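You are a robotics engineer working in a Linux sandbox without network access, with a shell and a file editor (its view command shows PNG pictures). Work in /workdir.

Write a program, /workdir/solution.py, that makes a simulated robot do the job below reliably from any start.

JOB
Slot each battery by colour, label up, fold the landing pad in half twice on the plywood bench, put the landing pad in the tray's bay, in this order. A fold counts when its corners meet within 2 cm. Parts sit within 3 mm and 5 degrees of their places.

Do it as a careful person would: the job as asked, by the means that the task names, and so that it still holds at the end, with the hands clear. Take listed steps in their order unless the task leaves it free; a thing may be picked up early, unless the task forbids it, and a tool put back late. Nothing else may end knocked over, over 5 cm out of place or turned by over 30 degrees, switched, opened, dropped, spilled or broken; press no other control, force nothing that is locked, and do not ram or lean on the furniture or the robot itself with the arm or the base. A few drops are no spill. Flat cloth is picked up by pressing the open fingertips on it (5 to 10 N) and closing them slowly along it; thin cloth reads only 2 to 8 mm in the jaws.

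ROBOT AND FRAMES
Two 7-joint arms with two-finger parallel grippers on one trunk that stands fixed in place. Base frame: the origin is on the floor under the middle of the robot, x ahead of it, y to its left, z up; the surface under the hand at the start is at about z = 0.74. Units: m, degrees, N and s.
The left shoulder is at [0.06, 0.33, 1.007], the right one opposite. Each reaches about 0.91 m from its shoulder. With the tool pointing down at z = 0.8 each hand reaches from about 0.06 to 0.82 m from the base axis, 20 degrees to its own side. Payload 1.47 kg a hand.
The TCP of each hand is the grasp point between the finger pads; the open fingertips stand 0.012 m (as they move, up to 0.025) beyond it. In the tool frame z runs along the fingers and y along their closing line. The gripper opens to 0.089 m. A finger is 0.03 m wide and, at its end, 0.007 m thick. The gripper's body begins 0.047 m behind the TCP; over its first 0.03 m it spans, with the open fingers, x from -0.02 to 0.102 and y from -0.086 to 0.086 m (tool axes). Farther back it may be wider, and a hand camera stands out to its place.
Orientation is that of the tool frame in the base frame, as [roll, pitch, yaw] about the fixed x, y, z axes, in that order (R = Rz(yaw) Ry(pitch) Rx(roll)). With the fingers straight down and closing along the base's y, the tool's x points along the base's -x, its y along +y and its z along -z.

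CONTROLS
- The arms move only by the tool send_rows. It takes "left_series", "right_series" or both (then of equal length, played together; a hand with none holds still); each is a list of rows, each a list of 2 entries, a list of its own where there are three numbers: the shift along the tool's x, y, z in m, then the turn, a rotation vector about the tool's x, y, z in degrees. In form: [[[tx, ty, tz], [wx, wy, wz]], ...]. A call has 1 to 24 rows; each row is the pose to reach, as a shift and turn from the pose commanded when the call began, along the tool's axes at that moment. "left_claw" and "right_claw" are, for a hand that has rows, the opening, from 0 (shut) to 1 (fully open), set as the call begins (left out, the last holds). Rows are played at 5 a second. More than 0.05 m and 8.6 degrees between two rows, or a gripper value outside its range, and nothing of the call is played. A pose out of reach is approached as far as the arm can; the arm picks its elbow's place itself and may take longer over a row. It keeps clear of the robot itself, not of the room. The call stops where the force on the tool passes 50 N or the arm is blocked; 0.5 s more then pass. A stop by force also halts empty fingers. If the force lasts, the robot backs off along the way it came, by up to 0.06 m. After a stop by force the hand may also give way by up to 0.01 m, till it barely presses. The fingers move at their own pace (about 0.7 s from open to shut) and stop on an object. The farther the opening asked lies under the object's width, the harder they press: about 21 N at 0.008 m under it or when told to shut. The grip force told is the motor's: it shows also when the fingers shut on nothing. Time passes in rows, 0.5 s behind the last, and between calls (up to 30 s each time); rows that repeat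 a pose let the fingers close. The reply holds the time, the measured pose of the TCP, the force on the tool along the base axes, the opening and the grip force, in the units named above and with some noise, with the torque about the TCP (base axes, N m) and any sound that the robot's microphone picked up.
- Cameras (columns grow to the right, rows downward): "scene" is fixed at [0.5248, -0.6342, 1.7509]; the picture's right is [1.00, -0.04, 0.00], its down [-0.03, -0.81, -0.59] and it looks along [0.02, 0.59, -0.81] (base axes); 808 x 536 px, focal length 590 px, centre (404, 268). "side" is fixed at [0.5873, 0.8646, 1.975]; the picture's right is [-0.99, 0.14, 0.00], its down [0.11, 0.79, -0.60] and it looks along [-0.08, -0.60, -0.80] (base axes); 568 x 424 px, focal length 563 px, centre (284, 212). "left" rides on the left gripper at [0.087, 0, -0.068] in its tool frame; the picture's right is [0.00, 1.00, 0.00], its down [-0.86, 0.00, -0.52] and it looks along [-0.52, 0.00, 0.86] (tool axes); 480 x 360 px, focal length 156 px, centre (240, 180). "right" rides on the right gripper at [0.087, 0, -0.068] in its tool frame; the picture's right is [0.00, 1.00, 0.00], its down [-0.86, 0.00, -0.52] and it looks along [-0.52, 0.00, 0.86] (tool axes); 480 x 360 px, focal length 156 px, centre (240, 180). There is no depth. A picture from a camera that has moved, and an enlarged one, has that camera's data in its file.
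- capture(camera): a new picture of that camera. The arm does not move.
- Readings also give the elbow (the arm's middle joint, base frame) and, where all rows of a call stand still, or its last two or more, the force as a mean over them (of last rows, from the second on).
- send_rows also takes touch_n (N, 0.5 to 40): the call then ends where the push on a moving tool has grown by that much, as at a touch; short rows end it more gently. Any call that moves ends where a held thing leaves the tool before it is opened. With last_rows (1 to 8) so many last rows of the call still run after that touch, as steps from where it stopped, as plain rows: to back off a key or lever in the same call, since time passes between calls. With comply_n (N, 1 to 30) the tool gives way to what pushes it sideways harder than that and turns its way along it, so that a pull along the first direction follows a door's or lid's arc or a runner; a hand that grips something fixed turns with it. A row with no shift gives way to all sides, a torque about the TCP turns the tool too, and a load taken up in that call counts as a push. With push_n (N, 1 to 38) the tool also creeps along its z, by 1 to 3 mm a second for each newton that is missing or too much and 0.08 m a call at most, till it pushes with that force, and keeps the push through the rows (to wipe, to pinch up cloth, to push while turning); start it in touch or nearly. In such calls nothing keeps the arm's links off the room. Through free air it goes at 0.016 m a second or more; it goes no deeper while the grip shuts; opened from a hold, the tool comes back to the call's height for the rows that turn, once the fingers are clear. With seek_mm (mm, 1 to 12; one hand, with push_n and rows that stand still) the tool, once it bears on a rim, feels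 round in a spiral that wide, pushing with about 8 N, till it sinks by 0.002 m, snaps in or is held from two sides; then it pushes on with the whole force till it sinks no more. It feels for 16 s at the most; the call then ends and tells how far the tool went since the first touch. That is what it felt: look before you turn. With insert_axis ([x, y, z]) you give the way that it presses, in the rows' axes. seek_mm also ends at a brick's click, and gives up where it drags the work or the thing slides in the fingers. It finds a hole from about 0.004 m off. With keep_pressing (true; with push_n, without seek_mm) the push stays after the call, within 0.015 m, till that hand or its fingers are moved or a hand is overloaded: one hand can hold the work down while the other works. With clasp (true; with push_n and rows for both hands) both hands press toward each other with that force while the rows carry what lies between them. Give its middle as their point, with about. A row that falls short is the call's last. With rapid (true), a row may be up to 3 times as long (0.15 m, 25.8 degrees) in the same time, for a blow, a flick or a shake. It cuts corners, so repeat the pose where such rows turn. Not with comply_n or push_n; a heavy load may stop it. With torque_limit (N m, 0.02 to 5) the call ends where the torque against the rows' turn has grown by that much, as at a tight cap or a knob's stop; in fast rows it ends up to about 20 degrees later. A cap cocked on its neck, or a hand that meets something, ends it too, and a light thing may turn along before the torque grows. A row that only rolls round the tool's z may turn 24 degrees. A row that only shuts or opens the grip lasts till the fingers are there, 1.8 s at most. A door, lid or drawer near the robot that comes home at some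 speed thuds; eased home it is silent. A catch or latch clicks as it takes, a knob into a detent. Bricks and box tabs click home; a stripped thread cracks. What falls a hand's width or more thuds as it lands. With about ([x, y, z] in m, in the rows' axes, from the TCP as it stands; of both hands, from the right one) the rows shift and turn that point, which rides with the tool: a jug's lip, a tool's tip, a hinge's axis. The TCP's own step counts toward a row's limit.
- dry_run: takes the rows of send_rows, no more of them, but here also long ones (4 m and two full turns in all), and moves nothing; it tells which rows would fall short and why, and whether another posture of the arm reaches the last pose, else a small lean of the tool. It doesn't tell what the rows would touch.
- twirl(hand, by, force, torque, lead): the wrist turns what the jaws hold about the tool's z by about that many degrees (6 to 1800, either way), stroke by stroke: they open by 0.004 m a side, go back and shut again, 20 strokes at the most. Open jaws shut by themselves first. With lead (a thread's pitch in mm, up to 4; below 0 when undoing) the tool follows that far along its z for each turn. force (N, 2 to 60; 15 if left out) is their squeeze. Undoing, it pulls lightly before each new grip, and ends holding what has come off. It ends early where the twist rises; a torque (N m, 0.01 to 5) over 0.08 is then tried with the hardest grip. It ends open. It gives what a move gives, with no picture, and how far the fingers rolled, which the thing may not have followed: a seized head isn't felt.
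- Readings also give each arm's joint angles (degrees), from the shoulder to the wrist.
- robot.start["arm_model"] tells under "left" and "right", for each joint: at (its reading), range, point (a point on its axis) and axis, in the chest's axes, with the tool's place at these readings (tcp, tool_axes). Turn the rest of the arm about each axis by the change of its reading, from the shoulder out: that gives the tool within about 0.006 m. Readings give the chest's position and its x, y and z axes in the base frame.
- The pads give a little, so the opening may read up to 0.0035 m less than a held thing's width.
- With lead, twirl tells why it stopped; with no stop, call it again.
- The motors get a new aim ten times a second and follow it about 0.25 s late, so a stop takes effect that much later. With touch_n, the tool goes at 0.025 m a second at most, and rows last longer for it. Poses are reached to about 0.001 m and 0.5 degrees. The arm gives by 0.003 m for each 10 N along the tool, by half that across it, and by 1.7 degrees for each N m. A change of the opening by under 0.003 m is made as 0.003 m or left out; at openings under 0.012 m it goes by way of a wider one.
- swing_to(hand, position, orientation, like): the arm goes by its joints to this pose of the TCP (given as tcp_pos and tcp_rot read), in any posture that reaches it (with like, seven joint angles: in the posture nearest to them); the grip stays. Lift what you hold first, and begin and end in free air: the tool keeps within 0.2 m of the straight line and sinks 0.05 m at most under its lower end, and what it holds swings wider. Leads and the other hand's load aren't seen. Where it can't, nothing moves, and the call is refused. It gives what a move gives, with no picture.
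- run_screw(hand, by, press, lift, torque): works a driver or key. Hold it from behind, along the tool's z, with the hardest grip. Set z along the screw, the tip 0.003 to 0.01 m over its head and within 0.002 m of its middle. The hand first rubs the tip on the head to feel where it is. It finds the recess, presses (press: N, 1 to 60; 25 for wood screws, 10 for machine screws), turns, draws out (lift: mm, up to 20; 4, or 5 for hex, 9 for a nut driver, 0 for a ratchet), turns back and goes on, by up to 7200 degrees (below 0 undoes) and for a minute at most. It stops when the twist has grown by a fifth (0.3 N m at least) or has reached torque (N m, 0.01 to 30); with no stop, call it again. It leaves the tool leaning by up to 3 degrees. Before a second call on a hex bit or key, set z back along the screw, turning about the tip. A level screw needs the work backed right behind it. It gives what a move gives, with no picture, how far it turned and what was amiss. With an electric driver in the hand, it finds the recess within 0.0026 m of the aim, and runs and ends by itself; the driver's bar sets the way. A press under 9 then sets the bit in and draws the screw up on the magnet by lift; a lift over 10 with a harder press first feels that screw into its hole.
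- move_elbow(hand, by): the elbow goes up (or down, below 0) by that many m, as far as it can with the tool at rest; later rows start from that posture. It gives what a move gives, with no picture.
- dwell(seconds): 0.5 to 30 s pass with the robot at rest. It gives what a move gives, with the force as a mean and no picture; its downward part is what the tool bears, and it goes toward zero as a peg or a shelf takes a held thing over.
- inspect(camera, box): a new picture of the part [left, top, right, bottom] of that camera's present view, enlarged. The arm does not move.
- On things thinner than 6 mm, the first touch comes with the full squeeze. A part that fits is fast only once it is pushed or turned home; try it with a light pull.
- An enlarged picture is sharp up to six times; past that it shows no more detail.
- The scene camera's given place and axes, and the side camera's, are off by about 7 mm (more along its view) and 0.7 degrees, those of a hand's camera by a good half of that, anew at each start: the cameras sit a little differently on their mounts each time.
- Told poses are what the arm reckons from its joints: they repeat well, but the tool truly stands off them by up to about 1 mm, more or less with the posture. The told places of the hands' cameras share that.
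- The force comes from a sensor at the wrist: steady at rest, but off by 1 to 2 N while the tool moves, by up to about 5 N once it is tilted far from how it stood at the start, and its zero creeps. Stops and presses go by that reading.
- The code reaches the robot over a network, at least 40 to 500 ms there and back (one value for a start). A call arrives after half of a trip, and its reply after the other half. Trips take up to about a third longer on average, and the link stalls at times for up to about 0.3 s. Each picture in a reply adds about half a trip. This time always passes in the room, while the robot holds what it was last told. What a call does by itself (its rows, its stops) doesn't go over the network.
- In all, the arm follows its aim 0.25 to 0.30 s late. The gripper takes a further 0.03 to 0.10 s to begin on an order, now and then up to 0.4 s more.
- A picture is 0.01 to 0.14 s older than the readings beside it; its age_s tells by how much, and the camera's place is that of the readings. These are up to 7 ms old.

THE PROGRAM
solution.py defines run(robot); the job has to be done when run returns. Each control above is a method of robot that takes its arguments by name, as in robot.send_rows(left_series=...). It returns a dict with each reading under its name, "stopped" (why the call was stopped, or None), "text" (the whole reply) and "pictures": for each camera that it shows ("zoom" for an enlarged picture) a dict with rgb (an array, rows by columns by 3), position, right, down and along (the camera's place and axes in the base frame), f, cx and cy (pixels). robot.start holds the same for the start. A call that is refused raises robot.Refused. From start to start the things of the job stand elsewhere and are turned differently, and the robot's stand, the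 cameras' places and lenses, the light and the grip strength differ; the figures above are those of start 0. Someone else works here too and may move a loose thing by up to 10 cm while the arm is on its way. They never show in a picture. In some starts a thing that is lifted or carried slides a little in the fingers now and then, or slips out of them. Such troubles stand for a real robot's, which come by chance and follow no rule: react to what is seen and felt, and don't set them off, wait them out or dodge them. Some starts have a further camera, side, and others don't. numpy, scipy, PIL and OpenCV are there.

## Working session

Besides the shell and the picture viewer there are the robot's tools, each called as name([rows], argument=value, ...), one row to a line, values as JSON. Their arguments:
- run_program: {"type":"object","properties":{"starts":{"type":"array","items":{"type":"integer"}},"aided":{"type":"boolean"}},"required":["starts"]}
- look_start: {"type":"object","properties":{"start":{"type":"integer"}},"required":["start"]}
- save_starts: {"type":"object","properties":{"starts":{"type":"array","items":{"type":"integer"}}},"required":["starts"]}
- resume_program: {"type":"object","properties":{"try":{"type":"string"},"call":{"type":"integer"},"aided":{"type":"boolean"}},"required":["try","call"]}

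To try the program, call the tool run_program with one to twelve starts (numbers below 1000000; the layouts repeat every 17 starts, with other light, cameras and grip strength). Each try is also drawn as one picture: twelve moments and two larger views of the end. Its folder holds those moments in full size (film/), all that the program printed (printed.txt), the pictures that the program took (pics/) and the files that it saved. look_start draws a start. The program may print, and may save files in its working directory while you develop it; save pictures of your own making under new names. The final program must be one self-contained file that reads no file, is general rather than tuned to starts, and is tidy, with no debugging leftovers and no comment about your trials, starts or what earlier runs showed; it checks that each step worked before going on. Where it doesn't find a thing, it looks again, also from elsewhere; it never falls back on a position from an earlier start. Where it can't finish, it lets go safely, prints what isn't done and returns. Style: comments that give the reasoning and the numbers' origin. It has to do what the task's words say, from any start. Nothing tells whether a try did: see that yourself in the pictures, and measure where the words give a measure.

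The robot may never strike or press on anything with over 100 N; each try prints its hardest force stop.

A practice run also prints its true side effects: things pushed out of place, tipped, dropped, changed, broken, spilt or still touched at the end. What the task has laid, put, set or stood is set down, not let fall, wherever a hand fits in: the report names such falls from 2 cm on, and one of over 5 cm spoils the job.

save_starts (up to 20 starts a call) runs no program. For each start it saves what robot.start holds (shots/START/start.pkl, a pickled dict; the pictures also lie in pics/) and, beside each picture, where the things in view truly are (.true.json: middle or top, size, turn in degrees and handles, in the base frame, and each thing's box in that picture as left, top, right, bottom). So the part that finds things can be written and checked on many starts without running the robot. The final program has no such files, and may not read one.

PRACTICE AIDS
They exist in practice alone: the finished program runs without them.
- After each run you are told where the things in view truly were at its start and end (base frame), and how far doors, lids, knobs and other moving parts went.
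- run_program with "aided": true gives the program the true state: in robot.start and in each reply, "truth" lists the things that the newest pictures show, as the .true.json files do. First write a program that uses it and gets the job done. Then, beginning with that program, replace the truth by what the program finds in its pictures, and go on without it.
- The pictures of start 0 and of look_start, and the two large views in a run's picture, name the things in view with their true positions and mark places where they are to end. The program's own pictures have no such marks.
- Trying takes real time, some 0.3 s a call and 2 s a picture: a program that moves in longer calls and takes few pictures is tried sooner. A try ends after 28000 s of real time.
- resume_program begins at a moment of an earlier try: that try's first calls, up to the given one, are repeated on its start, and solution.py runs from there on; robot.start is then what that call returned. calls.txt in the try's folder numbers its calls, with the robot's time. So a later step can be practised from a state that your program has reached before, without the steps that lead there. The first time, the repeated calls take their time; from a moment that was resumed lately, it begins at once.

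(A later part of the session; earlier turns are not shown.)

View /tmp/a.png

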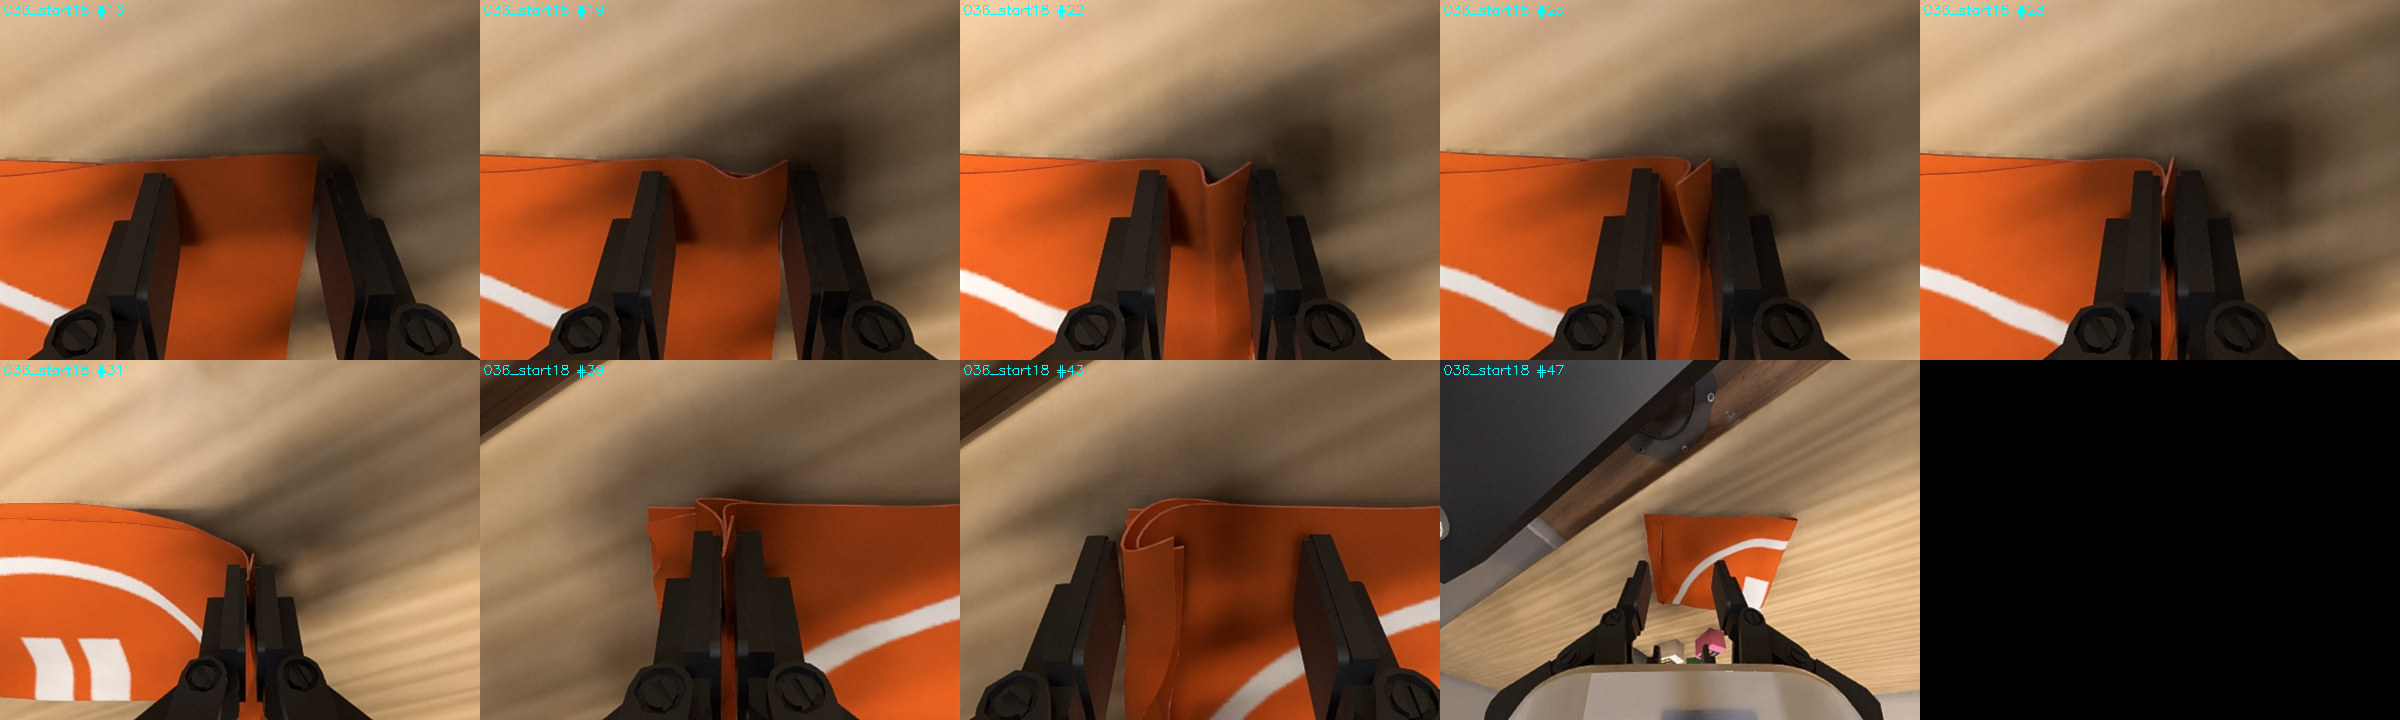

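```bash
cd /workdir && ls . src dev && wc -l src/*.py && cat src/e_pad.py
```

```text
.:
build.sh
dev
log.txt
pics
runs
shots
solution.py
src
start0

dev:
base.py
e1.py
e2.py
e3.py
e4.py
e5.py
e6.py
e7.py
e_pad_onehand.txt
k.py
last.py
lay.py
mk.py
mont.py
p0.py
pl.sh
show.py
trace.py
util.py
v.sh
v0.py
var.py
wrap.py
x1.py
x2.py
x3.py
x4.py
y0.py
y1.py
y2.py
y3.py
y4.py
y5.py
y6.py
y7.py
y8.py
y8d.py
y9.py
zs.sh

src:
a_head.py
b_vision.py
c_arms.py
d_packs.py
e_pad.py
f_main.py
   41 src/a_head.py
  230 src/b_vision.py
  178 src/c_arms.py
  294 src/d_packs.py
  372 src/e_pad.py
    8 src/f_main.py
 1123 total
# ---------------------------------------------------------------- the landing pad

Outline = namedtuple("Outline", "points middle size turn area")

PAD = 0.33
PINCH = 0.04            # opening for a pinch; wider ones bunch the cloth and jam in the jaws
ONE_PLY = 0.0008        # empty jaws read 0, and about 2 mm for each ply
ON_CLOTH = BENCH + 0.11  # a hand at this height is well clear of the lying pad
# Places of the left camera, 0.38 m over the bench, from which to see the pad's near edge.
PAD_SURVEY = [(0.68, 0.2), (0.6, 0.3), (0.7, 0.38), (0.68, 0.02), (0.5, 0.15)]
# The hanging pad is drawn away from the robot as it touches down (x, z of the hands), so that
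# its hem trails flat and isn't folded under; then the hands come back over the lying part.
HANG = (-0.03, 1.12)
DRAPE = [(-0.01, 1.09), (0.11, 1.035), (0.29, 0.855), (0.23, 0.875), (0.18, 0.87)]
SKEW = -30


def unit(heading):
    return np.array([np.cos(np.radians(heading)), np.sin(np.radians(heading))])


def frame(turn):
    """Rows: the directions ahead and to the left, turned by some degrees."""
    return np.array([unit(turn), unit(turn + 90)])


def turn_of(left, right):
    """By how much the line between two points is turned from the base's y axis."""
    return np.degrees(np.arctan2(*(left - right)[::-1])) - 90


def outline_in(view, floor=BENCH):
    """The largest orange patch, laid on a floor; None if there is none."""
    rgb, points = view.plan(np.array([0, 0, floor + 0.001, 0, 0]), (0.2, 1.0), (-0.8, 0.7), 0.0015)
    # The chroma of plywood is about (0.2, -0.35), that of the pad (0.9, -1.2).
    c = chroma(rgb)
    orange = (c[..., 0] > 0.52) & (c[..., 1] < -0.55) & (rgb[..., 0] > 60)
    white = (c[..., 1] > -0.16) & (rgb[..., 2] > 135)
    # No white print is over 45 mm from orange; growing the mask bridges its blurred border.
    mask = np.uint8(orange | white & (cv2.dilate(np.uint8(orange), np.ones((61, 61))) > 0))
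    parts = cv2.connectedComponents(cv2.dilate(mask, np.ones((7, 7))))[1] * mask
    counts = np.bincount(parts.ravel(), minlength=2)[1:]
    if counts.max() < 200:
        return None
    points = points[parts == 1 + counts.argmax()][:, :2]
    hull = cv2.convexHull(points.astype(np.float32))
    middle, _, angle = cv2.minAreaRect(hull)
    turn = wrapped(angle, 90)
    return Outline(points, np.array(middle), np.ptp(points @ frame(turn).T, axis=0), turn,
                   cv2.contourArea(hull))


def corner(outline, heading):
    return outline.points[np.argmax(outline.points @ unit(heading))]


def corner_near(arms, hand, expected, heading):
    """A corner of the pad, in an enlarged picture; None if it isn't about where expected."""
    outline = outline_in(arms.look(hand, np.r_[expected, BENCH], 0.05))
    if outline is not None:
        near = outline.points[np.abs(outline.points - expected).max(axis=1) < 0.045]
        if len(near):
            seen = corner(outline._replace(points=near), heading)
            if np.linalg.norm(seen - expected) < 0.025:
                return seen
    return None


def has_shape(outline, size):
    """A full rectangle of this size. Corners 2 cm apart would widen it by 1 cm or more."""
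    return (np.abs(np.sort(outline.size) - np.sort(size)).max() < 0.025
            and outline.area > 0.85 * np.prod(outline.size))


def look_down(arms, hand, near, floor=BENCH):
    """The folded pad's outline, seen from straight above; searched for if it isn't near."""
    for spot in [near] + [np.subtract(place, (0.08, 0)) for place in PAD_SURVEY]:
        for _ in range(3):
            # The camera sees 40 degrees toward the fingers but only 18 the other way.
            place = np.r_[min(spot[0] + 0.06, 0.76), spot[1], BENCH + 0.33]
            station = within_reach(hand, camera_at(place, 180 * SIDE[hand]))
            arms.travel(hand, station, ON_CLOTH, opening=FULL_OPENING)
            outline = outline_in(arms.look(hand), floor)
            if outline is None:
                break
            if np.linalg.norm(outline.middle - spot) < 0.04:
                return outline
            spot = outline.middle
    raise Unfinished("I can't find the landing pad")


def press(arms, poses, width, force, rows=3):
    """Set the opening while the fingertips keep pressing on the cloth, at the poses' places."""
    paths = {}
    for hand, pose in poses.items():
        rise = tips_at(width) - tips_at(arms.width(hand))
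        paths[hand] = [at_height(pose, arms.aims[hand][2] + rise)] * rows
    arms.play(paths, dict.fromkeys(poses, width), push_n=force)
    for hand in poses:
        arms.aims[hand][2] = arms.pose(hand)[2]


def tips_at(opening):
    """The fingers swing on links, so their tips go farther from the TCP as they close."""
    return np.interp(opening, (0.03, 0.06, FULL_OPENING), (TIP, 0.021, 0.013))


def pinch(arms, poses, opening, sweep=(0.0, 0.0), floor=BENCH, wad=0.0065):
    """Press the open fingertips on the cloth with 7 N and close them slowly.

    Meanwhile the hands shift by sweep: half the opening keeps one finger where it is. There is no
    step between 14 mm and shut, because the jaws reach narrow openings by way of wider ones.
    """
    arms.go({hand: [at_height(pose, floor + tips_at(opening) + 0.005)]
             for hand, pose in poses.items()}, step=0.02, openings=dict.fromkeys(poses, opening))
    for width in np.r_[np.linspace(opening, 0.014, 1 + int(np.ceil((opening - 0.014) / 0.012))), 0]:
        shift = np.r_[np.multiply(sweep, 1 - width / opening), np.zeros(4)]
        ends = {hand: pose + shift for hand, pose in poses.items()}
        press(arms, ends, width, 7, rows=3 if width in (opening, 0) else 1)
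    # Jaws that stop on a wad hold only the plies in it. Eased and shut again, they flatten it.
    for _ in range(3):
        jammed = {hand: pose for hand, pose in ends.items() if arms.width(hand) > wad}
        if jammed:
            press(arms, jammed, 0.014, 3, rows=2)
            press(arms, jammed, 0, 3)


def pat(arms, hand, xy, yaw, floor=BENCH):
    """Press the cloth flat at one place. Its plies rub, so it mostly stays down."""
    pose = leaned(hand, hand_pose(xy, floor + TIP, yaw))
    arms.travel(hand, at_height(pose, pose[2] + 0.035), pose[2] + 0.06, opening=0)
    arms.move(hand, pose, step=0.006, touch_n=3)
    arms.move(hand, at_height(pose, pose[2] + 0.06), step=0.02)


def leaned(hand, pose):
    """The pose, leaned about the fingertips just as far as the arm needs to reach it."""
    heading = np.degrees(np.arctan2(*(pose[:2] - SHOULDER[hand])[::-1]))
    for lean in range(0, 40, 2):
        result = np.r_[pose[:4], leaning(lean, heading)]
        result[:3] += (0, 0, -TIP) - attitude(result).apply([0, 0, TIP])
        if overreach(hand, result) < 0:
            break
    return result


def abreast(left, right, z):
    """Both hands over two points, jaws closing across the line between them, cameras inward."""
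    turn = turn_of(left, right)
    return {"left": hand_pose(left, z, 90 + turn), "right": hand_pose(right, z, turn - 90)}


def follow(arms, stations, step=0.025, **options):
    return arms.go({hand: [poses[hand] for poses in stations] for hand in SIDE}, step, **options)


def grips_at(corners, ahead, inward, z):
    """Both hands' poses, ahead of two corners (one distance for each hand) and inward of them."""
    x, y = frame(turn_of(*corners))
    return abreast(corners[0] + ahead[0] * x - inward * y, corners[1] + ahead[1] * x + inward * y, z)


def near_corners(arms):
    """The left and the right end of the spread pad's edge toward the robot."""
    for place in PAD_SURVEY:
        arms.travel("left", camera_at(np.r_[place, BENCH + 0.38], 180), 1.0, opening=FULL_OPENING)
        outline = outline_in(arms.look("left"))
        if outline is not None:
            corners = corner(outline, 135), corner(outline, -135)
            if abs(np.linalg.norm(np.subtract(*corners)) - PAD) < 0.025:
                return corners
    raise Unfinished("I can't make out the landing pad's corners")


def draw_nearer(arms, corners):
    """Slide the pad toward the right arm by its right corner, along its diagonal to keep it flat."""
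    heading = turn_of(*corners) - 135
    pose = hand_pose(corners[1] - 0.03 * unit(heading), BENCH + TIP + 0.004, 180)
    arms.travel("left", pose, ON_CLOTH, opening=0)
    arms.play({"left": [pose] * 3}, push_n=5)
    arms.aims["left"][2] = arms.pose("left")[2]
    arms.move("left", arms.aims["left"] + np.r_[0.1 * unit(heading), np.zeros(4)], step=0.01,
              push_n=5)
    arms.move("left", at_height(arms.pose("left"), ON_CLOTH))


def both_hold(arms):
    return min(arms.width(hand) for hand in SIDE) > ONE_PLY


def release(arms, hands):
    """Let go of cloth that lies just under the fingertips, and lift the hands off it."""
    arms.play({hand: [arms.aims[hand]] * 3 for hand in hands}, dict.fromkeys(hands, 0.035))
    arms.go({hand: [at_height(arms.aims[hand], ON_CLOTH)] for hand in hands}, step=0.02)


def take_near_corners(arms):
    """Pinch both near corners and lift them a little. Returns how far apart the hands are."""
    for _ in range(6):
        corners = near_corners(arms)
        if overreach("right", hand_pose(corners[1], BENCH + TIP, 0)) > -0.02:
            draw_nearer(arms, corners)
            continue
        follow(arms, [grips_at(corners, (0, 0), 0, z) for z in (0.9, 0.83)], 0.04,
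               openings=dict.fromkeys(SIDE, PINCH))
        turn = turn_of(*corners)
        corners = [corner_near(arms, hand, expected, turn + 135 * SIDE[hand])
                   for hand, expected in zip(SIDE, corners)]
        if not any(seen is None for seen in corners):
            # The outer finger stands on the bench and scoops the edge up; the fingers' sides
            # are flush with the pad's sides.
            poses = grips_at(corners, (0.015, 0.015), 0.014, 0.8)
            follow(arms, [poses])
            pinch(arms, poses, PINCH)
            follow(arms, [poses], 0.02)
            if both_hold(arms):
                return np.linalg.norm(poses["left"][:2] - poses["right"][:2])
            follow(arms, [grips_at(corners, (0.015, 0.015), 0.014, BENCH + 0.03)], 0.01)
            release(arms, SIDE)
        arms.park("right")
    raise Unfinished("I can't pick up the landing pad")


def fold_toward_robot(arms, hem):
    """The first fold. Returns the two places where the corners meet.

    The pad is hung up by its near corners, which also shakes out a turned-over corner, draped on
    the bench with its lower hem's middle at hem, and the held corners are laid on the other two.
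    """
    span = take_near_corners(arms)
    x, y = frame(SKEW)

    def station(ahead, z):
        poses = abreast(hem + ahead * x + span / 2 * y, hem + ahead * x - span / 2 * y, z)
        return {hand: leaned(hand, pose) for hand, pose in poses.items()}

    for _ in range(4):
        follow(arms, [station(*HANG)], 0.035)
        arms.robot.dwell(seconds=1)
        follow(arms, [station(*place) for place in DRAPE])
        outlines = [outline_in(arms.look(hand)) for hand in SIDE]
        if None in outlines or not both_hold(arms):
            raise Unfinished("the landing pad slipped")
        # The held part is in the air and seems wider than it is; 150 degrees picks the lying corners.
        corners = [corner(outline, SKEW + 150 * SIDE[hand]) for hand, outline in zip(SIDE, outlines)]
        if lies_straight(corners):
            break
    inward = (np.linalg.norm(np.subtract(*corners)) - span) / 2 - 0.003
    # The pinched hem stands up in the jaws, and falls out ahead of them as they open.
    ahead = np.array(LAND1)
    follow(arms, [grips_at(corners, ahead + 0.03, inward, 0.82),
                  grips_at(corners, ahead, inward, 0.79)])
    follow(arms, [grips_at(corners, ahead, inward, BENCH + TIP + 0.017)], 0.006)
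    release(arms, SIDE)
    return corners


def lies_straight(corners):
    """A corner that is turned under or rucked up shortens the hem."""
    return abs(np.linalg.norm(np.subtract(*corners)) - PAD - 0.005) < 0.01


def take_left_edge(arms, hand, near, size, opening, plies, floor=BENCH):
    """Pinch the middle of the folded pad's left edge. Returns its outline before the pinch.

    The inner finger pins the pad while the outer one sweeps all the layers up against it. The
    jaws must then read within plies: less is a lost layer, more is a wad of the top one alone.
    """
    for attempt in range(6):
        outline = look_down(arms, hand, near, floor)
        near, (x, y) = outline.middle, frame(outline.turn)
        if attempt == 0 and not has_shape(outline, size):
            raise Unfinished("the landing pad doesn't lie as it should after the fold")
        along = near @ x + (-0.007, 0.008, -0.02)[attempt % 3]

        def grip(seen):
            edge = (seen.points[np.abs(seen.points @ x - along) < 0.015] @ y).max(initial=-1)
            return hand_pose(along * x + (edge + OUT2 - opening / 2) * y, floor + 0.08,
                             180 * SIDE[hand] + outline.turn)

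        arms.travel(hand, grip(outline), ON_CLOTH, opening=opening)
        close = outline_in(arms.look(hand, np.r_[grip(outline)[:2] + 0.03 * x, floor], 0.07), floor)
        if close is None or np.linalg.norm(
                corner(close, outline.turn + 45) - corner(outline, outline.turn + 45)) > 0.02:
            continue
        pose = grip(close)
        arms.move(hand, at_height(pose, floor + 0.06))
        pinch(arms, {hand: pose}, opening, -y * opening / 2, floor)
        low = arms.aims[hand]
        if plies[0] < arms.width(hand) < plies[1]:
            arms.move(hand, low + np.r_[-0.005 * y, 0.035, np.zeros(3)], step=0.015)
            if arms.width(hand) > plies[0]:
                return outline
        # Opening toward the edge strokes the cloth flat again.
        low = at_height(low, floor + TIP + 0.006)
        arms.move(hand, low, step=0.015)
        arms.move(hand, low + np.r_[opening * y, np.zeros(4)], step=0.01, opening=0.03)
    raise Unfinished("I can't get hold of all the landing pad's layers")


def fold_to_right(arms, near):
    """The second fold: the strip's left end onto its right end. Returns the middle of the pad."""
    strip = take_left_edge(arms, "left", near, (PAD / 2, PAD), W2, PLIES2)
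    x, y = frame(strip.turn)
    start, target = arms.aims["left"], corner(strip, strip.turn - 135)
    along = (start[:2] - corner(strip, strip.turn + 135)) @ x

    def station(to_go, z):
        return hand_pose(target + along * x + (LAND2 + to_go) * y, z, start[3])

    way = (start[:2] - station(0, 0)[:2]) @ y
    arms.move("left", station(way - 0.045, 0.86), station(way / 2, 0.875), step=0.025)
    # The sweep slides the strip by some millimetres, so look where its end is now.
    seen = corner_near(arms, "left", target, strip.turn - 135)
    target = target if seen is None else seen
    arms.move("left", station(0.05, 0.845), station(0, 0.794), step=0.025)
    arms.move("left", station(0, 0.778), step=0.008)
    # The leading finger, as it opens and goes on, irons out the hem that stood up in the jaws.
    arms.play({"left": [station(-0.0075, 0.778), station(-0.015, 0.778)]}, {"left": 0.03})
    arms.move("left", station(-0.06, 0.78), step=0.01)
    pat(arms, "left", target + 0.012 * (x + y), start[3])
    arms.park("left")
    return target + PAD / 4 * (x + y)


def lay_in_bay(arms, tray, near, floor=BENCH):
    """Carry the pad by its spine, and draw it into the bay so that it trails flat."""
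    pad = take_left_edge(arms, "right", near, (PAD / 2, PAD / 2), W3, PLIES3, floor)
    x, y = frame(tray.pose[3])
    start = arms.aims["right"]
    hanging = PAD / 2 - (W3 - OUT2)
    touch = BAY_FLOOR + TIP + hanging
    # High enough to clear the slotted packs, whose tops are 49 mm over the bench, by 35 mm.
    high = BENCH + 0.049 + 0.035 + TIP + hanging + 0.01
    yaw = tray.pose[3] - 180
    end = point_on(tray.pose, BAY_X)[:2] + (start[:2] - pad.middle) @ unit(pad.turn) * x
    end += (PAD / 4 - W3 / 2) * y

    def station(to_go, z):
        return leaned("right", hand_pose(end - to_go * y, z, yaw))

    arms.move("right", hand_pose(start[:2] - 0.6 * hanging * unit(pad.turn + 90), high, yaw),
              step=0.02)
    arms.move("right", station(0.17, high), step=0.03)
    arms.move("right", station(0.17, touch + 0.025), station(0.1, touch - 0.015),
              station(0.02, 0.8), station(0, 0.782), step=0.02)
    release(arms, ["right"])


def lies_in_bay(tray, outline):
    x, y = ((outline.points - tray.pose[:2]) @ frame(tray.pose[3]).T).T
    return np.abs(x - BAY_X).max() < BAY[0] / 2 and np.abs(y).max() < BAY[1] / 2


def stow_pad(arms, tray, near):
    floor = BENCH
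    for _ in range(3):
        tray = refind_tray(arms, tray)
        lay_in_bay(arms, tray, near, floor)
        tray = refind_tray(arms, tray)
        pad = look_down(arms, "right", point_on(tray.pose, BAY_X)[:2], BAY_FLOOR)
        if lies_in_bay(tray, pad):
            x, y = frame(pad.turn)
            pat(arms, "right", corner(pad, pad.turn - 135) + 0.012 * (x + y), -180, BAY_FLOOR)
            return tray
        near = pad.middle
    raise Unfinished("the landing pad isn't in the bay")


YC, LAND1, W2, OUT2, LAND2, PLIES2, W3, PLIES3 = 0, (0.025, 0.010), 0.04, 0.007, 0.041, (0.0037, 0.0065), 0.065, (0.0037, 0.0085)
BAY_X, BAY = 0.208, (0.264, 0.302)
```

```bash
cd /workdir && cat src/a_head.py src/c_arms.py src/f_main.py
```

```text
"""Slot the flight packs by colour, fold the landing pad twice, lay it in the tray's bay.

Lengths are in m and angles in degrees, in the base frame. All places come from the two hand
cameras; the constants are sizes of the things and of the robot.
"""
from collections import namedtuple
from itertools import product

import cv2
import numpy as np
from scipy.ndimage import gaussian_filter1d
from scipy.optimize import least_squares
from scipy.spatial.transform import Rotation

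# The robot, from its data sheet.
BENCH = 0.74
SHOULDER = {"left": np.array([0.06, 0.33]), "right": np.array([0.06, -0.33])}
SIDE = {"left": 1, "right": -1}
FULL_OPENING = 0.089
CAMERA_ON_TOOL = np.array([0.087, 0.0, -0.068])
TOOL_DOWN = Rotation.from_euler("xyz", [180, 0, 180], degrees=True)
TIP = 0.025      # nearly shut fingertips stand this far beyond the TCP
WRIST = 0.247    # from the TCP back to the wrist's middle
REACH = 0.69     # from a shoulder, tool straight down at the bench, less 2 cm to spare

# The things, as measured in plan views.
PACK = np.array([0.062, 0.034, 0.033])
LABEL_OFFSET = 0.0056                       # from the pack's middle, along it
FOAM = BENCH + 0.030                        # top of the foam, on which the colour strips lie
POCKET_FLOOR = BENCH + 0.016
BAY_FLOOR = BENCH + 0.004
TRAY_RIM = BENCH + 0.036
SLOT_Y = 0.074 * np.array([1.5, 0.5, -0.5, -1.5])
POCKET_X = 0.031                            # tray frame: origin amid the strips, x to the bay
TRAY_X, TRAY_Y = (-0.016, 0.344), (-0.155, 0.155)


class Unfinished(Exception):
    """A step that could not be made to work."""


# ---------------------------------------------------------------- arms

def hand_pose(xy, z, yaw, tilt=(0.0, 0.0)):
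    """A hand's pose: TCP, yaw from tool-down, and a tilt (rotation vector about base x, y).

    Yaw is not wrapped. It runs from 0 to 330 for the left wrist and from 0 to -330 for the
    right one, so that a straight line between two poses never meets the wrist's stop.
    """
    return np.r_[xy[:2], z, yaw, tilt]


def attitude(pose):
    return (Rotation.from_rotvec([pose[4], pose[5], 0], degrees=True)
            * Rotation.from_euler("z", pose[3], degrees=True) * TOOL_DOWN)


def pose_from(position, rotation, near_yaw):
    z = rotation.apply([0, 0, 1])
    tilt = np.array([z[1], -z[0], 0]) * np.arccos(np.clip(-z[2], -1, 1)) / (np.hypot(*z[:2]) + 1e-9)
    yaw = (Rotation.from_rotvec(-tilt) * rotation * TOOL_DOWN.inv()).as_rotvec(degrees=True)[2]
    return np.r_[position, near_yaw + wrapped(yaw - near_yaw), np.degrees(tilt[:2])]


def at_height(pose, z):
    return np.r_[pose[:2], z, pose[3:]]


def camera_at(place, yaw):
    """The upright hand pose that puts the hand's camera at a place."""
    tcp = place - attitude(hand_pose((0, 0), 0, yaw)).apply(CAMERA_ON_TOOL)
    return hand_pose(tcp, tcp[2], yaw)


def leaning(degrees, heading):
    """The tilt that points the fingers toward a heading and takes the wrist the other way."""
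    return degrees * np.array([np.sin(np.radians(heading)), -np.cos(np.radians(heading))])


def overreach(hand, pose):
    """By how much the wrist would be too far from the shoulder; below 0 where it isn't."""
    wrist = pose[:3] - attitude(pose).apply([0, 0, WRIST])
    return np.linalg.norm(wrist - np.r_[SHOULDER[hand], 1.007]) - REACH


def within_reach(hand, pose):
    """The pose, drawn toward the shoulder as far as need be."""
    pose = pose.copy()
    while overreach(hand, pose) > 0:
        pose[:2] += 0.01 * (SHOULDER[hand] - pose[:2])
    return pose


class Arms:
    """The robot's controls in terms of poses in the base frame, and its cameras as views."""

    def __init__(self, robot):
        self.robot, self.reply = robot, robot.start
        self.mounts = {camera: np.zeros(6) for camera in ("left", "right", "scene")}
        self.gains = {}
        self.aims = {hand: self.pose(hand) for hand in SIDE}

    def pose(self, hand):
        joints = self.reply[hand + "_joint angles"]
        rotation = Rotation.from_euler("xyz", self.reply[hand + "_tcp_rot"], degrees=True)
        # With the elbow up, joints 1, 3 and 7 are about upright and add up to the yaw.
        rough_yaw = SIDE[hand] * (180 + joints[6] - joints[0] - joints[2])
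        return pose_from(np.array(self.reply[hand + "_tcp_pos"]), rotation, rough_yaw)

    def width(self, hand):
        return self.reply[hand + "_grip_width"]

    def swing(self, hand, pose):
        """Go through free air into the elbow-up posture, in which the joints have most room."""
        x, y = pose[:2] - SHOULDER[hand]
        inward = -SIDE[hand] * np.degrees(np.arctan2(y, x))
        like = [inward, 0, 0, 110, 0, 70, SIDE[hand] * pose[3] - 180 + inward]
        self.reply = self.robot.swing_to(
            hand=hand, position=pose[:3].tolist(), like=[float(q) for q in like],
            orientation=attitude(pose).as_euler("xyz", degrees=True).tolist())
        self.aims[hand] = self.pose(hand)

    def play(self, poses, openings=None, **options):
        """One call: a row for each pose of each hand. Returns why it stopped early, or None."""
        for hand, series in poses.items():
            now = self.aims[hand]
            back = attitude(now).inv()
            options[hand + "_series"] = [
                [back.apply(pose[:3] - now[:3]).tolist(),
                 (back * attitude(pose)).as_rotvec(degrees=True).tolist()] for pose in series]
        for hand, opening in (openings or {}).items():
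            options[hand + "_claw"] = float(np.clip(opening / FULL_OPENING, 0, 1))
        self.reply = self.robot.send_rows(**options)
        stopped = self.reply["stopped"]
        for hand, series in poses.items():
            # Rows count from the commanded pose, round which the measured one jitters by a
            # millimetre. So keep the last row as the aim, unless the hand didn't get there.
            error = self.pose(hand) - series[-1]
            astray = np.linalg.norm(error[:3]) > 0.006 or np.linalg.norm(error[3:]) > 3
            self.aims[hand] = series[-1] + error * (1.0 if stopped or astray else 0.15)
        return stopped

    def go(self, paths, step=0.04, openings=None, **options):
        """Follow each hand's waypoints, in step with one another, by step (m) a row at most."""
        stops = np.array([[self.aims[hand], *path] for hand, path in paths.items()])
        rows = []
        for k in range(stops.shape[1] - 1):
            leg = stops[:, k + 1] - stops[:, k]
            count = 1 + int(max(np.linalg.norm(leg[:, :3], axis=1).max() / step,
                                np.linalg.norm(leg[:, 3:], axis=1).max() / 7.0))
            rows += [stops[:, k] + leg * (i + 1) / count for i in range(count)]
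        for first in range(0, len(rows), 24):
            series = np.array(rows[first:first + 24]).swapaxes(0, 1)
            stopped = self.play(dict(zip(paths, series)), openings, **options)
            if stopped:
                return stopped
        return None

    def move(self, hand, *path, opening=None, **options):
        openings = None if opening is None else {hand: opening}
        return self.go({hand: path}, openings=openings, **options)

    def set_opening(self, hand, opening):
        self.play({hand: [self.aims[hand]]}, {hand: opening})

    def travel(self, hand, pose, height, **options):
        """Up to a clear height, across, and down to the pose."""
        now = self.aims[hand]
        path = [at_height(now, height)] if now[2] < height - 0.005 else []
        if pose[2] < height - 0.005:
            path.append(at_height(pose, height))
        return self.move(hand, *path, pose, **options)

    def park(self, hand):
        """To the near side of the bench, clear of the other hand and of the work."""
        self.travel(hand, hand_pose((0.36, 0.45 * SIDE[hand]), 1.0, 90 * SIDE[hand]), 0.88)

    def look(self, camera, around=None, radius=0.0):
        """A new view: the whole picture, or enlarged on a level square around a point."""
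        picture = self.robot.capture(camera=camera)["pictures"][camera]
        if camera not in self.gains:
            self.gains[camera] = wood_gains(View(picture, self.mounts[camera], np.ones(3)))
        view = View(picture, self.mounts[camera], self.gains[camera])
        if around is None:
            return view
        square = np.array([[-1, -1, 0], [-1, 1, 0], [1, -1, 0], [1, 1, 0]]) * np.r_[radius * np.ones(2), 0]
        pixels, size = view.project(around[:3] + square), np.array(view.rgb.shape[1::-1])
        half = size / 2 * np.clip((np.ptp(pixels, axis=0) / size).max(), 1 / 6, 1)
        middle = np.clip((pixels.min(axis=0) + pixels.max(axis=0)) / 2, half, size - half)
        box = [int(v) for v in np.r_[middle - half, middle + half]]
        picture = self.robot.inspect(camera=camera, box=box)["pictures"]["zoom"]
        return View(picture, self.mounts[camera], self.gains[camera])


def calibrate(arms, hand, mark, pose, stations, span):
    """Find the error of a hand camera's mount, by seeing one mark from several sides.

    As told, the camera is several millimetres off, and a pocket leaves only one to spare.
    Returns the mark's pose, or None if the views don't agree: the mark may have been moved.
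    """
    views, sightings = [], []
    for station in stations:
        arms.move(hand, within_reach(hand, station))
        views.append(arms.look(hand, pose, span))
        hits = mark.search(views[-1], pose, 0.025, pose[2] + np.linspace(-0.014, 0.014, 5),
                           pose[3] + np.array([-4, 0, 4]), least=0.5)
        if not hits:
            return None
        sightings.append(mark.fit(views[-1], hits[0], (0, 1, 2, 3), (0.003, 0.002, 0.0015))[2])
    free = [0, 1, 3, 5, 6, 7, 8, 9, 10]
    pose, mount, _ = mark.solve(sightings, pose, free)
    sightings = [(view.remount(mount), *mark.edges(view, pose, 0.002)) for view in views]
    pose, mount, support = mark.solve(sightings, pose, free)
    if support < 0.6 * len(views) * len(mark.points):
        return None
    arms.mounts[hand] = mount
    return pose


def run(robot):
    arms = Arms(robot)
    try:
        arms.swing("left", hand_pose((0.36, 0.45), 1.0, 90))
        tray = slot_packs(arms, find_tray(arms))
        arms.park("right")
    except Unfinished as trouble:
        print("Not done:", trouble)
```

```bash
cd /workdir && cat dev/y0.py dev/y8.py dev/y8d.py dev/y6.py dev/v.sh build.sh dev/k.py dev/pl.sh
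```

```text
TRACE = []
def padlog(arms, tag, cam='scene'):
    if 'truth' not in PROXY.start: return
    arms.robot.capture(camera=cam)
    t = true('landing')
    if t is None: log('@@', tag, 'none'); return
    C = np.array(t['own_corners'])
    d = lambda a, b: round(1000 * np.linalg.norm(C[a] - C[b]))
    log('@@', tag, (C * 1000).round().astype(int).tolist(), 'open', t['lies_open'], 'top', t['top_z'], 'c', t['centre'],
        'd03,d12', d(0, 3), d(1, 2), 'max', max(d(a, b) for a in range(4) for b in range(4)))
    return C
def _after(name):
    f = globals()[name]
    def w(arms, *a, **k):
        if name == 'pat': padlog(arms, 'before_pat')
        r = f(arms, *a, **k); padlog(arms, name); return r
    globals()[name] = w
for _n in 'draw_nearer fold_toward_robot take_left_edge pat'.split(): _after(_n)
_pinch = pinch
def pinch(arms, poses, *a, **k):
    _pinch(arms, poses, *a, **k); log('   width', *[arms.width(h) for h in poses])
_has = has_shape
def has_shape(o, size):
    r = _has(o, size); log('   shape', o.middle, o.size, round(o.turn, 1), round(o.area / np.prod(o.size), 3), r); return r
def layout():
    c = [t for t in PROXY.start['truth'] if t['name'].startswith('landing')][0]['centre'][:2]
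    table = [[0.728,0.26],[0.607,0.151],[0.62,0.303],[0.607,0.132],[0.671,0.148],[0.617,0.171],[0.719,0.181],[0.699,0.296],[0.683,0.241],[0.697,0.206],[0.682,0.2],[0.626,0.127],[0.735,0.343],[0.696,0.274],[0.6,0.225],[0.697,0.306],[0.601,0.171]]
    return int(np.argmin(np.linalg.norm(np.array(table) - c, axis=1)))
def pad_only(robot):
    global YC
    arms = Arms(robot)
    arms.swing("left", hand_pose((0.36, 0.45), 1.0, 90))
    tray = find_tray(arms)
    labels = survey(arms, tray, range(4))
    calibrate_left(arms, labels)
    log('mounts', {k: v.round(4).tolist() for k, v in arms.mounts.items()})
    YC = max(l[1] for l in labels.values()) + 0.22
    stow_pad(arms, tray, fold_to_right(arms, fold_toward_robot(arms, tray)))
    arms.park('right')

_ls = lies_straight
def lies_straight(c):
    C = np.array(true('landing')['own_corners'])
    log('   corners', c, round(1000 * np.linalg.norm(c[0] - c[1])), round(turn_of(*c), 1), 'err', (1000 * (c[0] - C[3, :2])).round(), (1000 * (c[1] - C[2, :2])).round(), 'z', C[3, 2], C[2, 2]); return _ls(c)
def quick(robot):
    arms, start = resumed(robot)
    arms.swing("left", hand_pose((0.36, 0.45), 1.0, 90)); arms.swing("right", hand_pose((0.36, -0.35), 1.0, -90))
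    t = true('grey')['centre']
    return arms, start, Tray(np.array([t[0] - 0.164, t[1], FOAM, 0, 0]), None)
def corners_now(arms, cam='left'):
    arms.robot.capture(camera=cam); return np.array(true('landing')['own_corners'])
def rel(arms, tag, turn=SKEW, cam='left', ref=2):
    C = corners_now(arms, cam)
    r = lambda v: (1000 * np.r_[frame(turn) @ v[:2], v[2]]).round().astype(int).tolist()
    log('@@', tag, *[f'C{k} {r(C[k] - C[ref])}' for k in (2, 1, 0, 3) if k != ref], 'hand', r(arms.pose('left')[:3] - C[ref]), 'ref', (C[ref] * 1000).round().astype(int).tolist(), 'open', true('landing')['lies_open'],
        'max', round(1000 * max(np.linalg.norm(a - b) for a in C for b in C)))
    return C
def joints(arms, tag):
    log('@@ J', tag, *[(np.round(arms.reply[h + '_joint angles']).astype(int).tolist(), ((arms.pose(h) - arms.aims[h]) * [1e3, 1e3, 1e3, 1, 1, 1]).round().astype(int).tolist()) for h in SIDE], arms.reply['stopped'])
# two-hand fold 2 lab
def astride(corners, back, inward, z):
    """left hand at the hem corner, right hand at the crease corner; back: toward +n"""
    turn = turn_of(*corners) - 90
    turn = SKEW + wrapped(turn - SKEW); d, n = frame(turn)
    return {'left': hand_pose(corners[0] + inward[0] * d + back * n, z, turn), 'right': hand_pose(corners[1] - inward[1] * d + back * n, z, turn - 180)}
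def zoom(arms, hand='left', r=0.045):
    p = arms.pose(hand); return arms.look(hand, np.r_[p[:2], p[2] - 0.015], r)
def grab2(arms, V):
    C = corners_now(arms); d, n = frame(turn_of(C[3, :2], C[2, :2]))
    corners = [C[3, :2], C[3, :2] + 0.163 * d]
    w, out = V['w'], V['out']
    s = astride(corners, -0.015, (0.014, 0.014), 0.83)
    arms.move('left', at_height(arms.aims['left'], 0.86)); 
    arms.move('right', hand_pose(s['right'][:2] - 0.12 * n + 0.05 * d, 0.86, s['right'][3]), opening=w); arms.move('left', s['left'], opening=w); arms.move('right', s['right'])
    seen = [corner_near(arms, h, c, SKEW + a) for h, c, a in zip(SIDE, corners, (135, 45))]
    log('   corners', [None if s is None else (1000 * frame(SKEW) @ (s - c)).round() for s, c in zip(seen, corners)])
    seen = [c if s is None else s for s, c in zip(seen, corners)]
    # hold the edge square to the strip
    poses = astride(seen, out - w / 2, V['inward'], 0.79)
    for p in poses.values(): p[4:] = leaning(V.get('tilt', 0), p[3] - 90 if p[3] > -120 else p[3] + 90)
    follow(arms, [poses])
    n2 = unit(poses['left'][3] + 90)
    pinch(arms, poses, w, -n2 * w * V['sweep'])
    return seen
def DEV8(robot):
    arms, start = resumed(robot)
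    global press
    _press = press
    def press(arms, *a, **k):
        _press(arms, *a, **k)
        if V.get('film'): zoom(arms)
    rel(arms, 'start')
    seen = grab2(arms, V)
    low = dict(arms.aims); d, n = frame(low['left'][3])
    def st(b, z): return {h: at_height(low[h], z) + np.r_[b * n, np.zeros(4)] for h in SIDE}
    follow(arms, [st(-0.01, 0.81)], 0.015); zoom(arms, r=0.06); rel(arms, 'lifted')
    if V.get('stop'): return
    C = corners_now(arms); way = (low['left'][:2] - (C[1, :2] + C[2, :2]) / 2) @ n - V['land']
    follow(arms, [st(-0.045, 0.855), st(-way / 2, 0.875)]); C = rel(arms, 'mid')
    way = (low['left'][:2] - (C[1, :2] + C[2, :2]) / 2) @ n - V['land']
    follow(arms, [st(-way + 0.05, 0.845), st(-way, 0.794)]); follow(arms, [st(-way, 0.782)], 0.008); zoom(arms); rel(arms, 'down')
    arms.play({h: [arms.aims[h]] * 3 for h in SIDE}, dict.fromkeys(SIDE, V['open'])); zoom(arms); rel(arms, 'open')
    follow(arms, [st(-way, 0.85)], 0.02); zoom(arms, r=0.1); rel(arms, 'up')
DEV = DEV8
def DEV(robot):
    arms, start, tray = quick(robot)
    hem = np.array([0.34, 0.10])
    corners = fold_toward_robot(arms, hem)
    C = rel(arms, 'fold1')
    d, n = frame(SKEW); H = (C[2, :2] + C[3, :2]) / 2
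    def st(b, z, gap=0.137): return {'left': hand_pose(H + 0.014 * d + b * n, z, SKEW), 'right': hand_pose(H + (0.014 + gap) * d + b * n, z, SKEW - 180)}
    s = st(-0.145, 0.86)
    arms.move('right', hand_pose(s['right'][:2] + 0.08 * d, 0.86, s['right'][3])); arms.move('left', s['left']); arms.move('right', s['right'])
    joints(arms, 'right end')
    for b, z in ((-0.145, 0.81), (0, 0.87), (0.145, 0.81), (0, 0.87), (-0.145, 0.81), (-0.19, 1.12), (-0.05, 1.035), (0.13, 0.855)):
        want = st(b, z); follow(arms, [want]); arms.aims.update(want); joints(arms, (b, z))
        if b in (-0.145, 0.145): arms.look('left'); arms.look('right')
        arms.aims = {h: arms.pose(h) for h in SIDE}
#!/bin/bash
cd /workdir; echo "V = dict($2)" > dev/var.py; ./build.sh dev dev/y0.py dev/k.py $(for f in ${1//,/ }; do echo dev/$f.py; done) dev/var.py
#!/bin/bash
# build.sh final | dev [extra.py...]
cd /workdir
if [ "$1" = final ]; then cat src/*.py > solution.py; else shift; cat src/*.py "$@" dev/wrap.py dev/trace.py > solution.py; fi
cd /tmp && python -c "import sys; sys.path.insert(0,'/workdir'); import solution"
KNOWN = [([0.646, -0.225], 21, {'left': [-0.0014, 0.0023, -0.003, 0.0515, -0.0955, -0.287], 'right': [0.0025, -0.0006, -0.0004, 0.643, -0.1038, 0.0307], 'scene': [0.0, 0.0, 0.0, 0.0, 0.0, 0.0]}), ([0.621, -0.187], 18, {'left': [-0.0008, 0.0004, -0.0022, 0.1914, -0.1512, 0.41], 'right': [0.0009, 0.0024, 0.01, 0.1438, -0.1806, -0.1316], 'scene': [0.0, 0.0, 0.0, 0.0, 0.0, 0.0]}), ([0.656, -0.137], 27, {'left': [-0.0, -0.0013, 0.0092, 0.3508, -0.1342, 0.0451], 'right': [-0.0016, -0.0024, -0.0041, -0.0153, -0.1267, 0.256], 'scene': [0.0, 0.0, 0.0, 0.0, 0.0, 0.0]}), ([0.628, -0.166], 26, {'left': [0.0043, 0.0033, 0.0032, 0.5757, -0.2583, -0.1058], 'right': [-0.0016, -0.0001, 0.0018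, 0.2049, -0.2499, -0.0151], 'scene': [0.0, 0.0, 0.0, 0.0, 0.0, 0.0]}), ([0.632, -0.166], 22, {'left': [0.0019, 0.002, 0.0033, 0.8674, -0.2291, -0.0953], 'right': [0.0007, 0.0043, 0.0063, 0.4351, -0.0892, 0.3081], 'scene': [0.0, 0.0, 0.0, 0.0, 0.0, 0.0]}), ([0.635, -0.203], 23, {'left': [0.0008, 0.0028, 0.0014, -0.0814, -0.1843, -0.118], 'right': [0.0041, 0.0002, -0.0015, 0.2811, -0.324, 0.3959], 'scene': [0.0, 0.0, 0.0, 0.0, 0.0, 0.0]}), ([0.624, -0.235], 33, {'left': [0.0049, 0.0001, -0.0012, 0.0151, -0.1709, -0.3779], 'right': [-0.0027, -0.0012, -0.0051, 0.0977, -0.2125, 0.2446], 'scene': [0.0, 0.0, 0.0, 0.0, 0.0, 0.0]}), ([0.667, -0.139], 31, {'left': [-0.0037, -0.0007, 0.0004, -0.0938, -0.1683, -0.1658], 'right': [-0.0021, -0.0011, 0.0041, -0.1201, -0.2799, 0.156], 'scene': [0.0, 0.0, 0.0, 0.0, 0.0, 0.0]})]

def resumed(robot):
    arms = Arms(robot); robot.capture(camera='scene')
    g = true('green')['centre'][:2]
    _, start, m = min(KNOWN, key=lambda r: np.linalg.norm(np.subtract(r[0], g)))
    arms.mounts = {k: np.array(v) for k, v in m.items()}
    PROXY.start['truth'] = PROXY.truth
    return arms, start

#!/bin/bash
# pl.sh run [pattern]
for d in $(ls -d /workdir/runs/$1_start* | sort -t t -k 3 -n); do echo "== ${d##*/}"; grep -E "${2:-^\{|@@|   corner|   shape|   width|Unfinished:|STOP|Error}" $d/log.txt | grep -vE '@@ (flat|before2)' | sed -E "s/ c \[[^]]*\]//; s/, /,/g; s/'//g" | cut -c1-${W:-170}; done
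```

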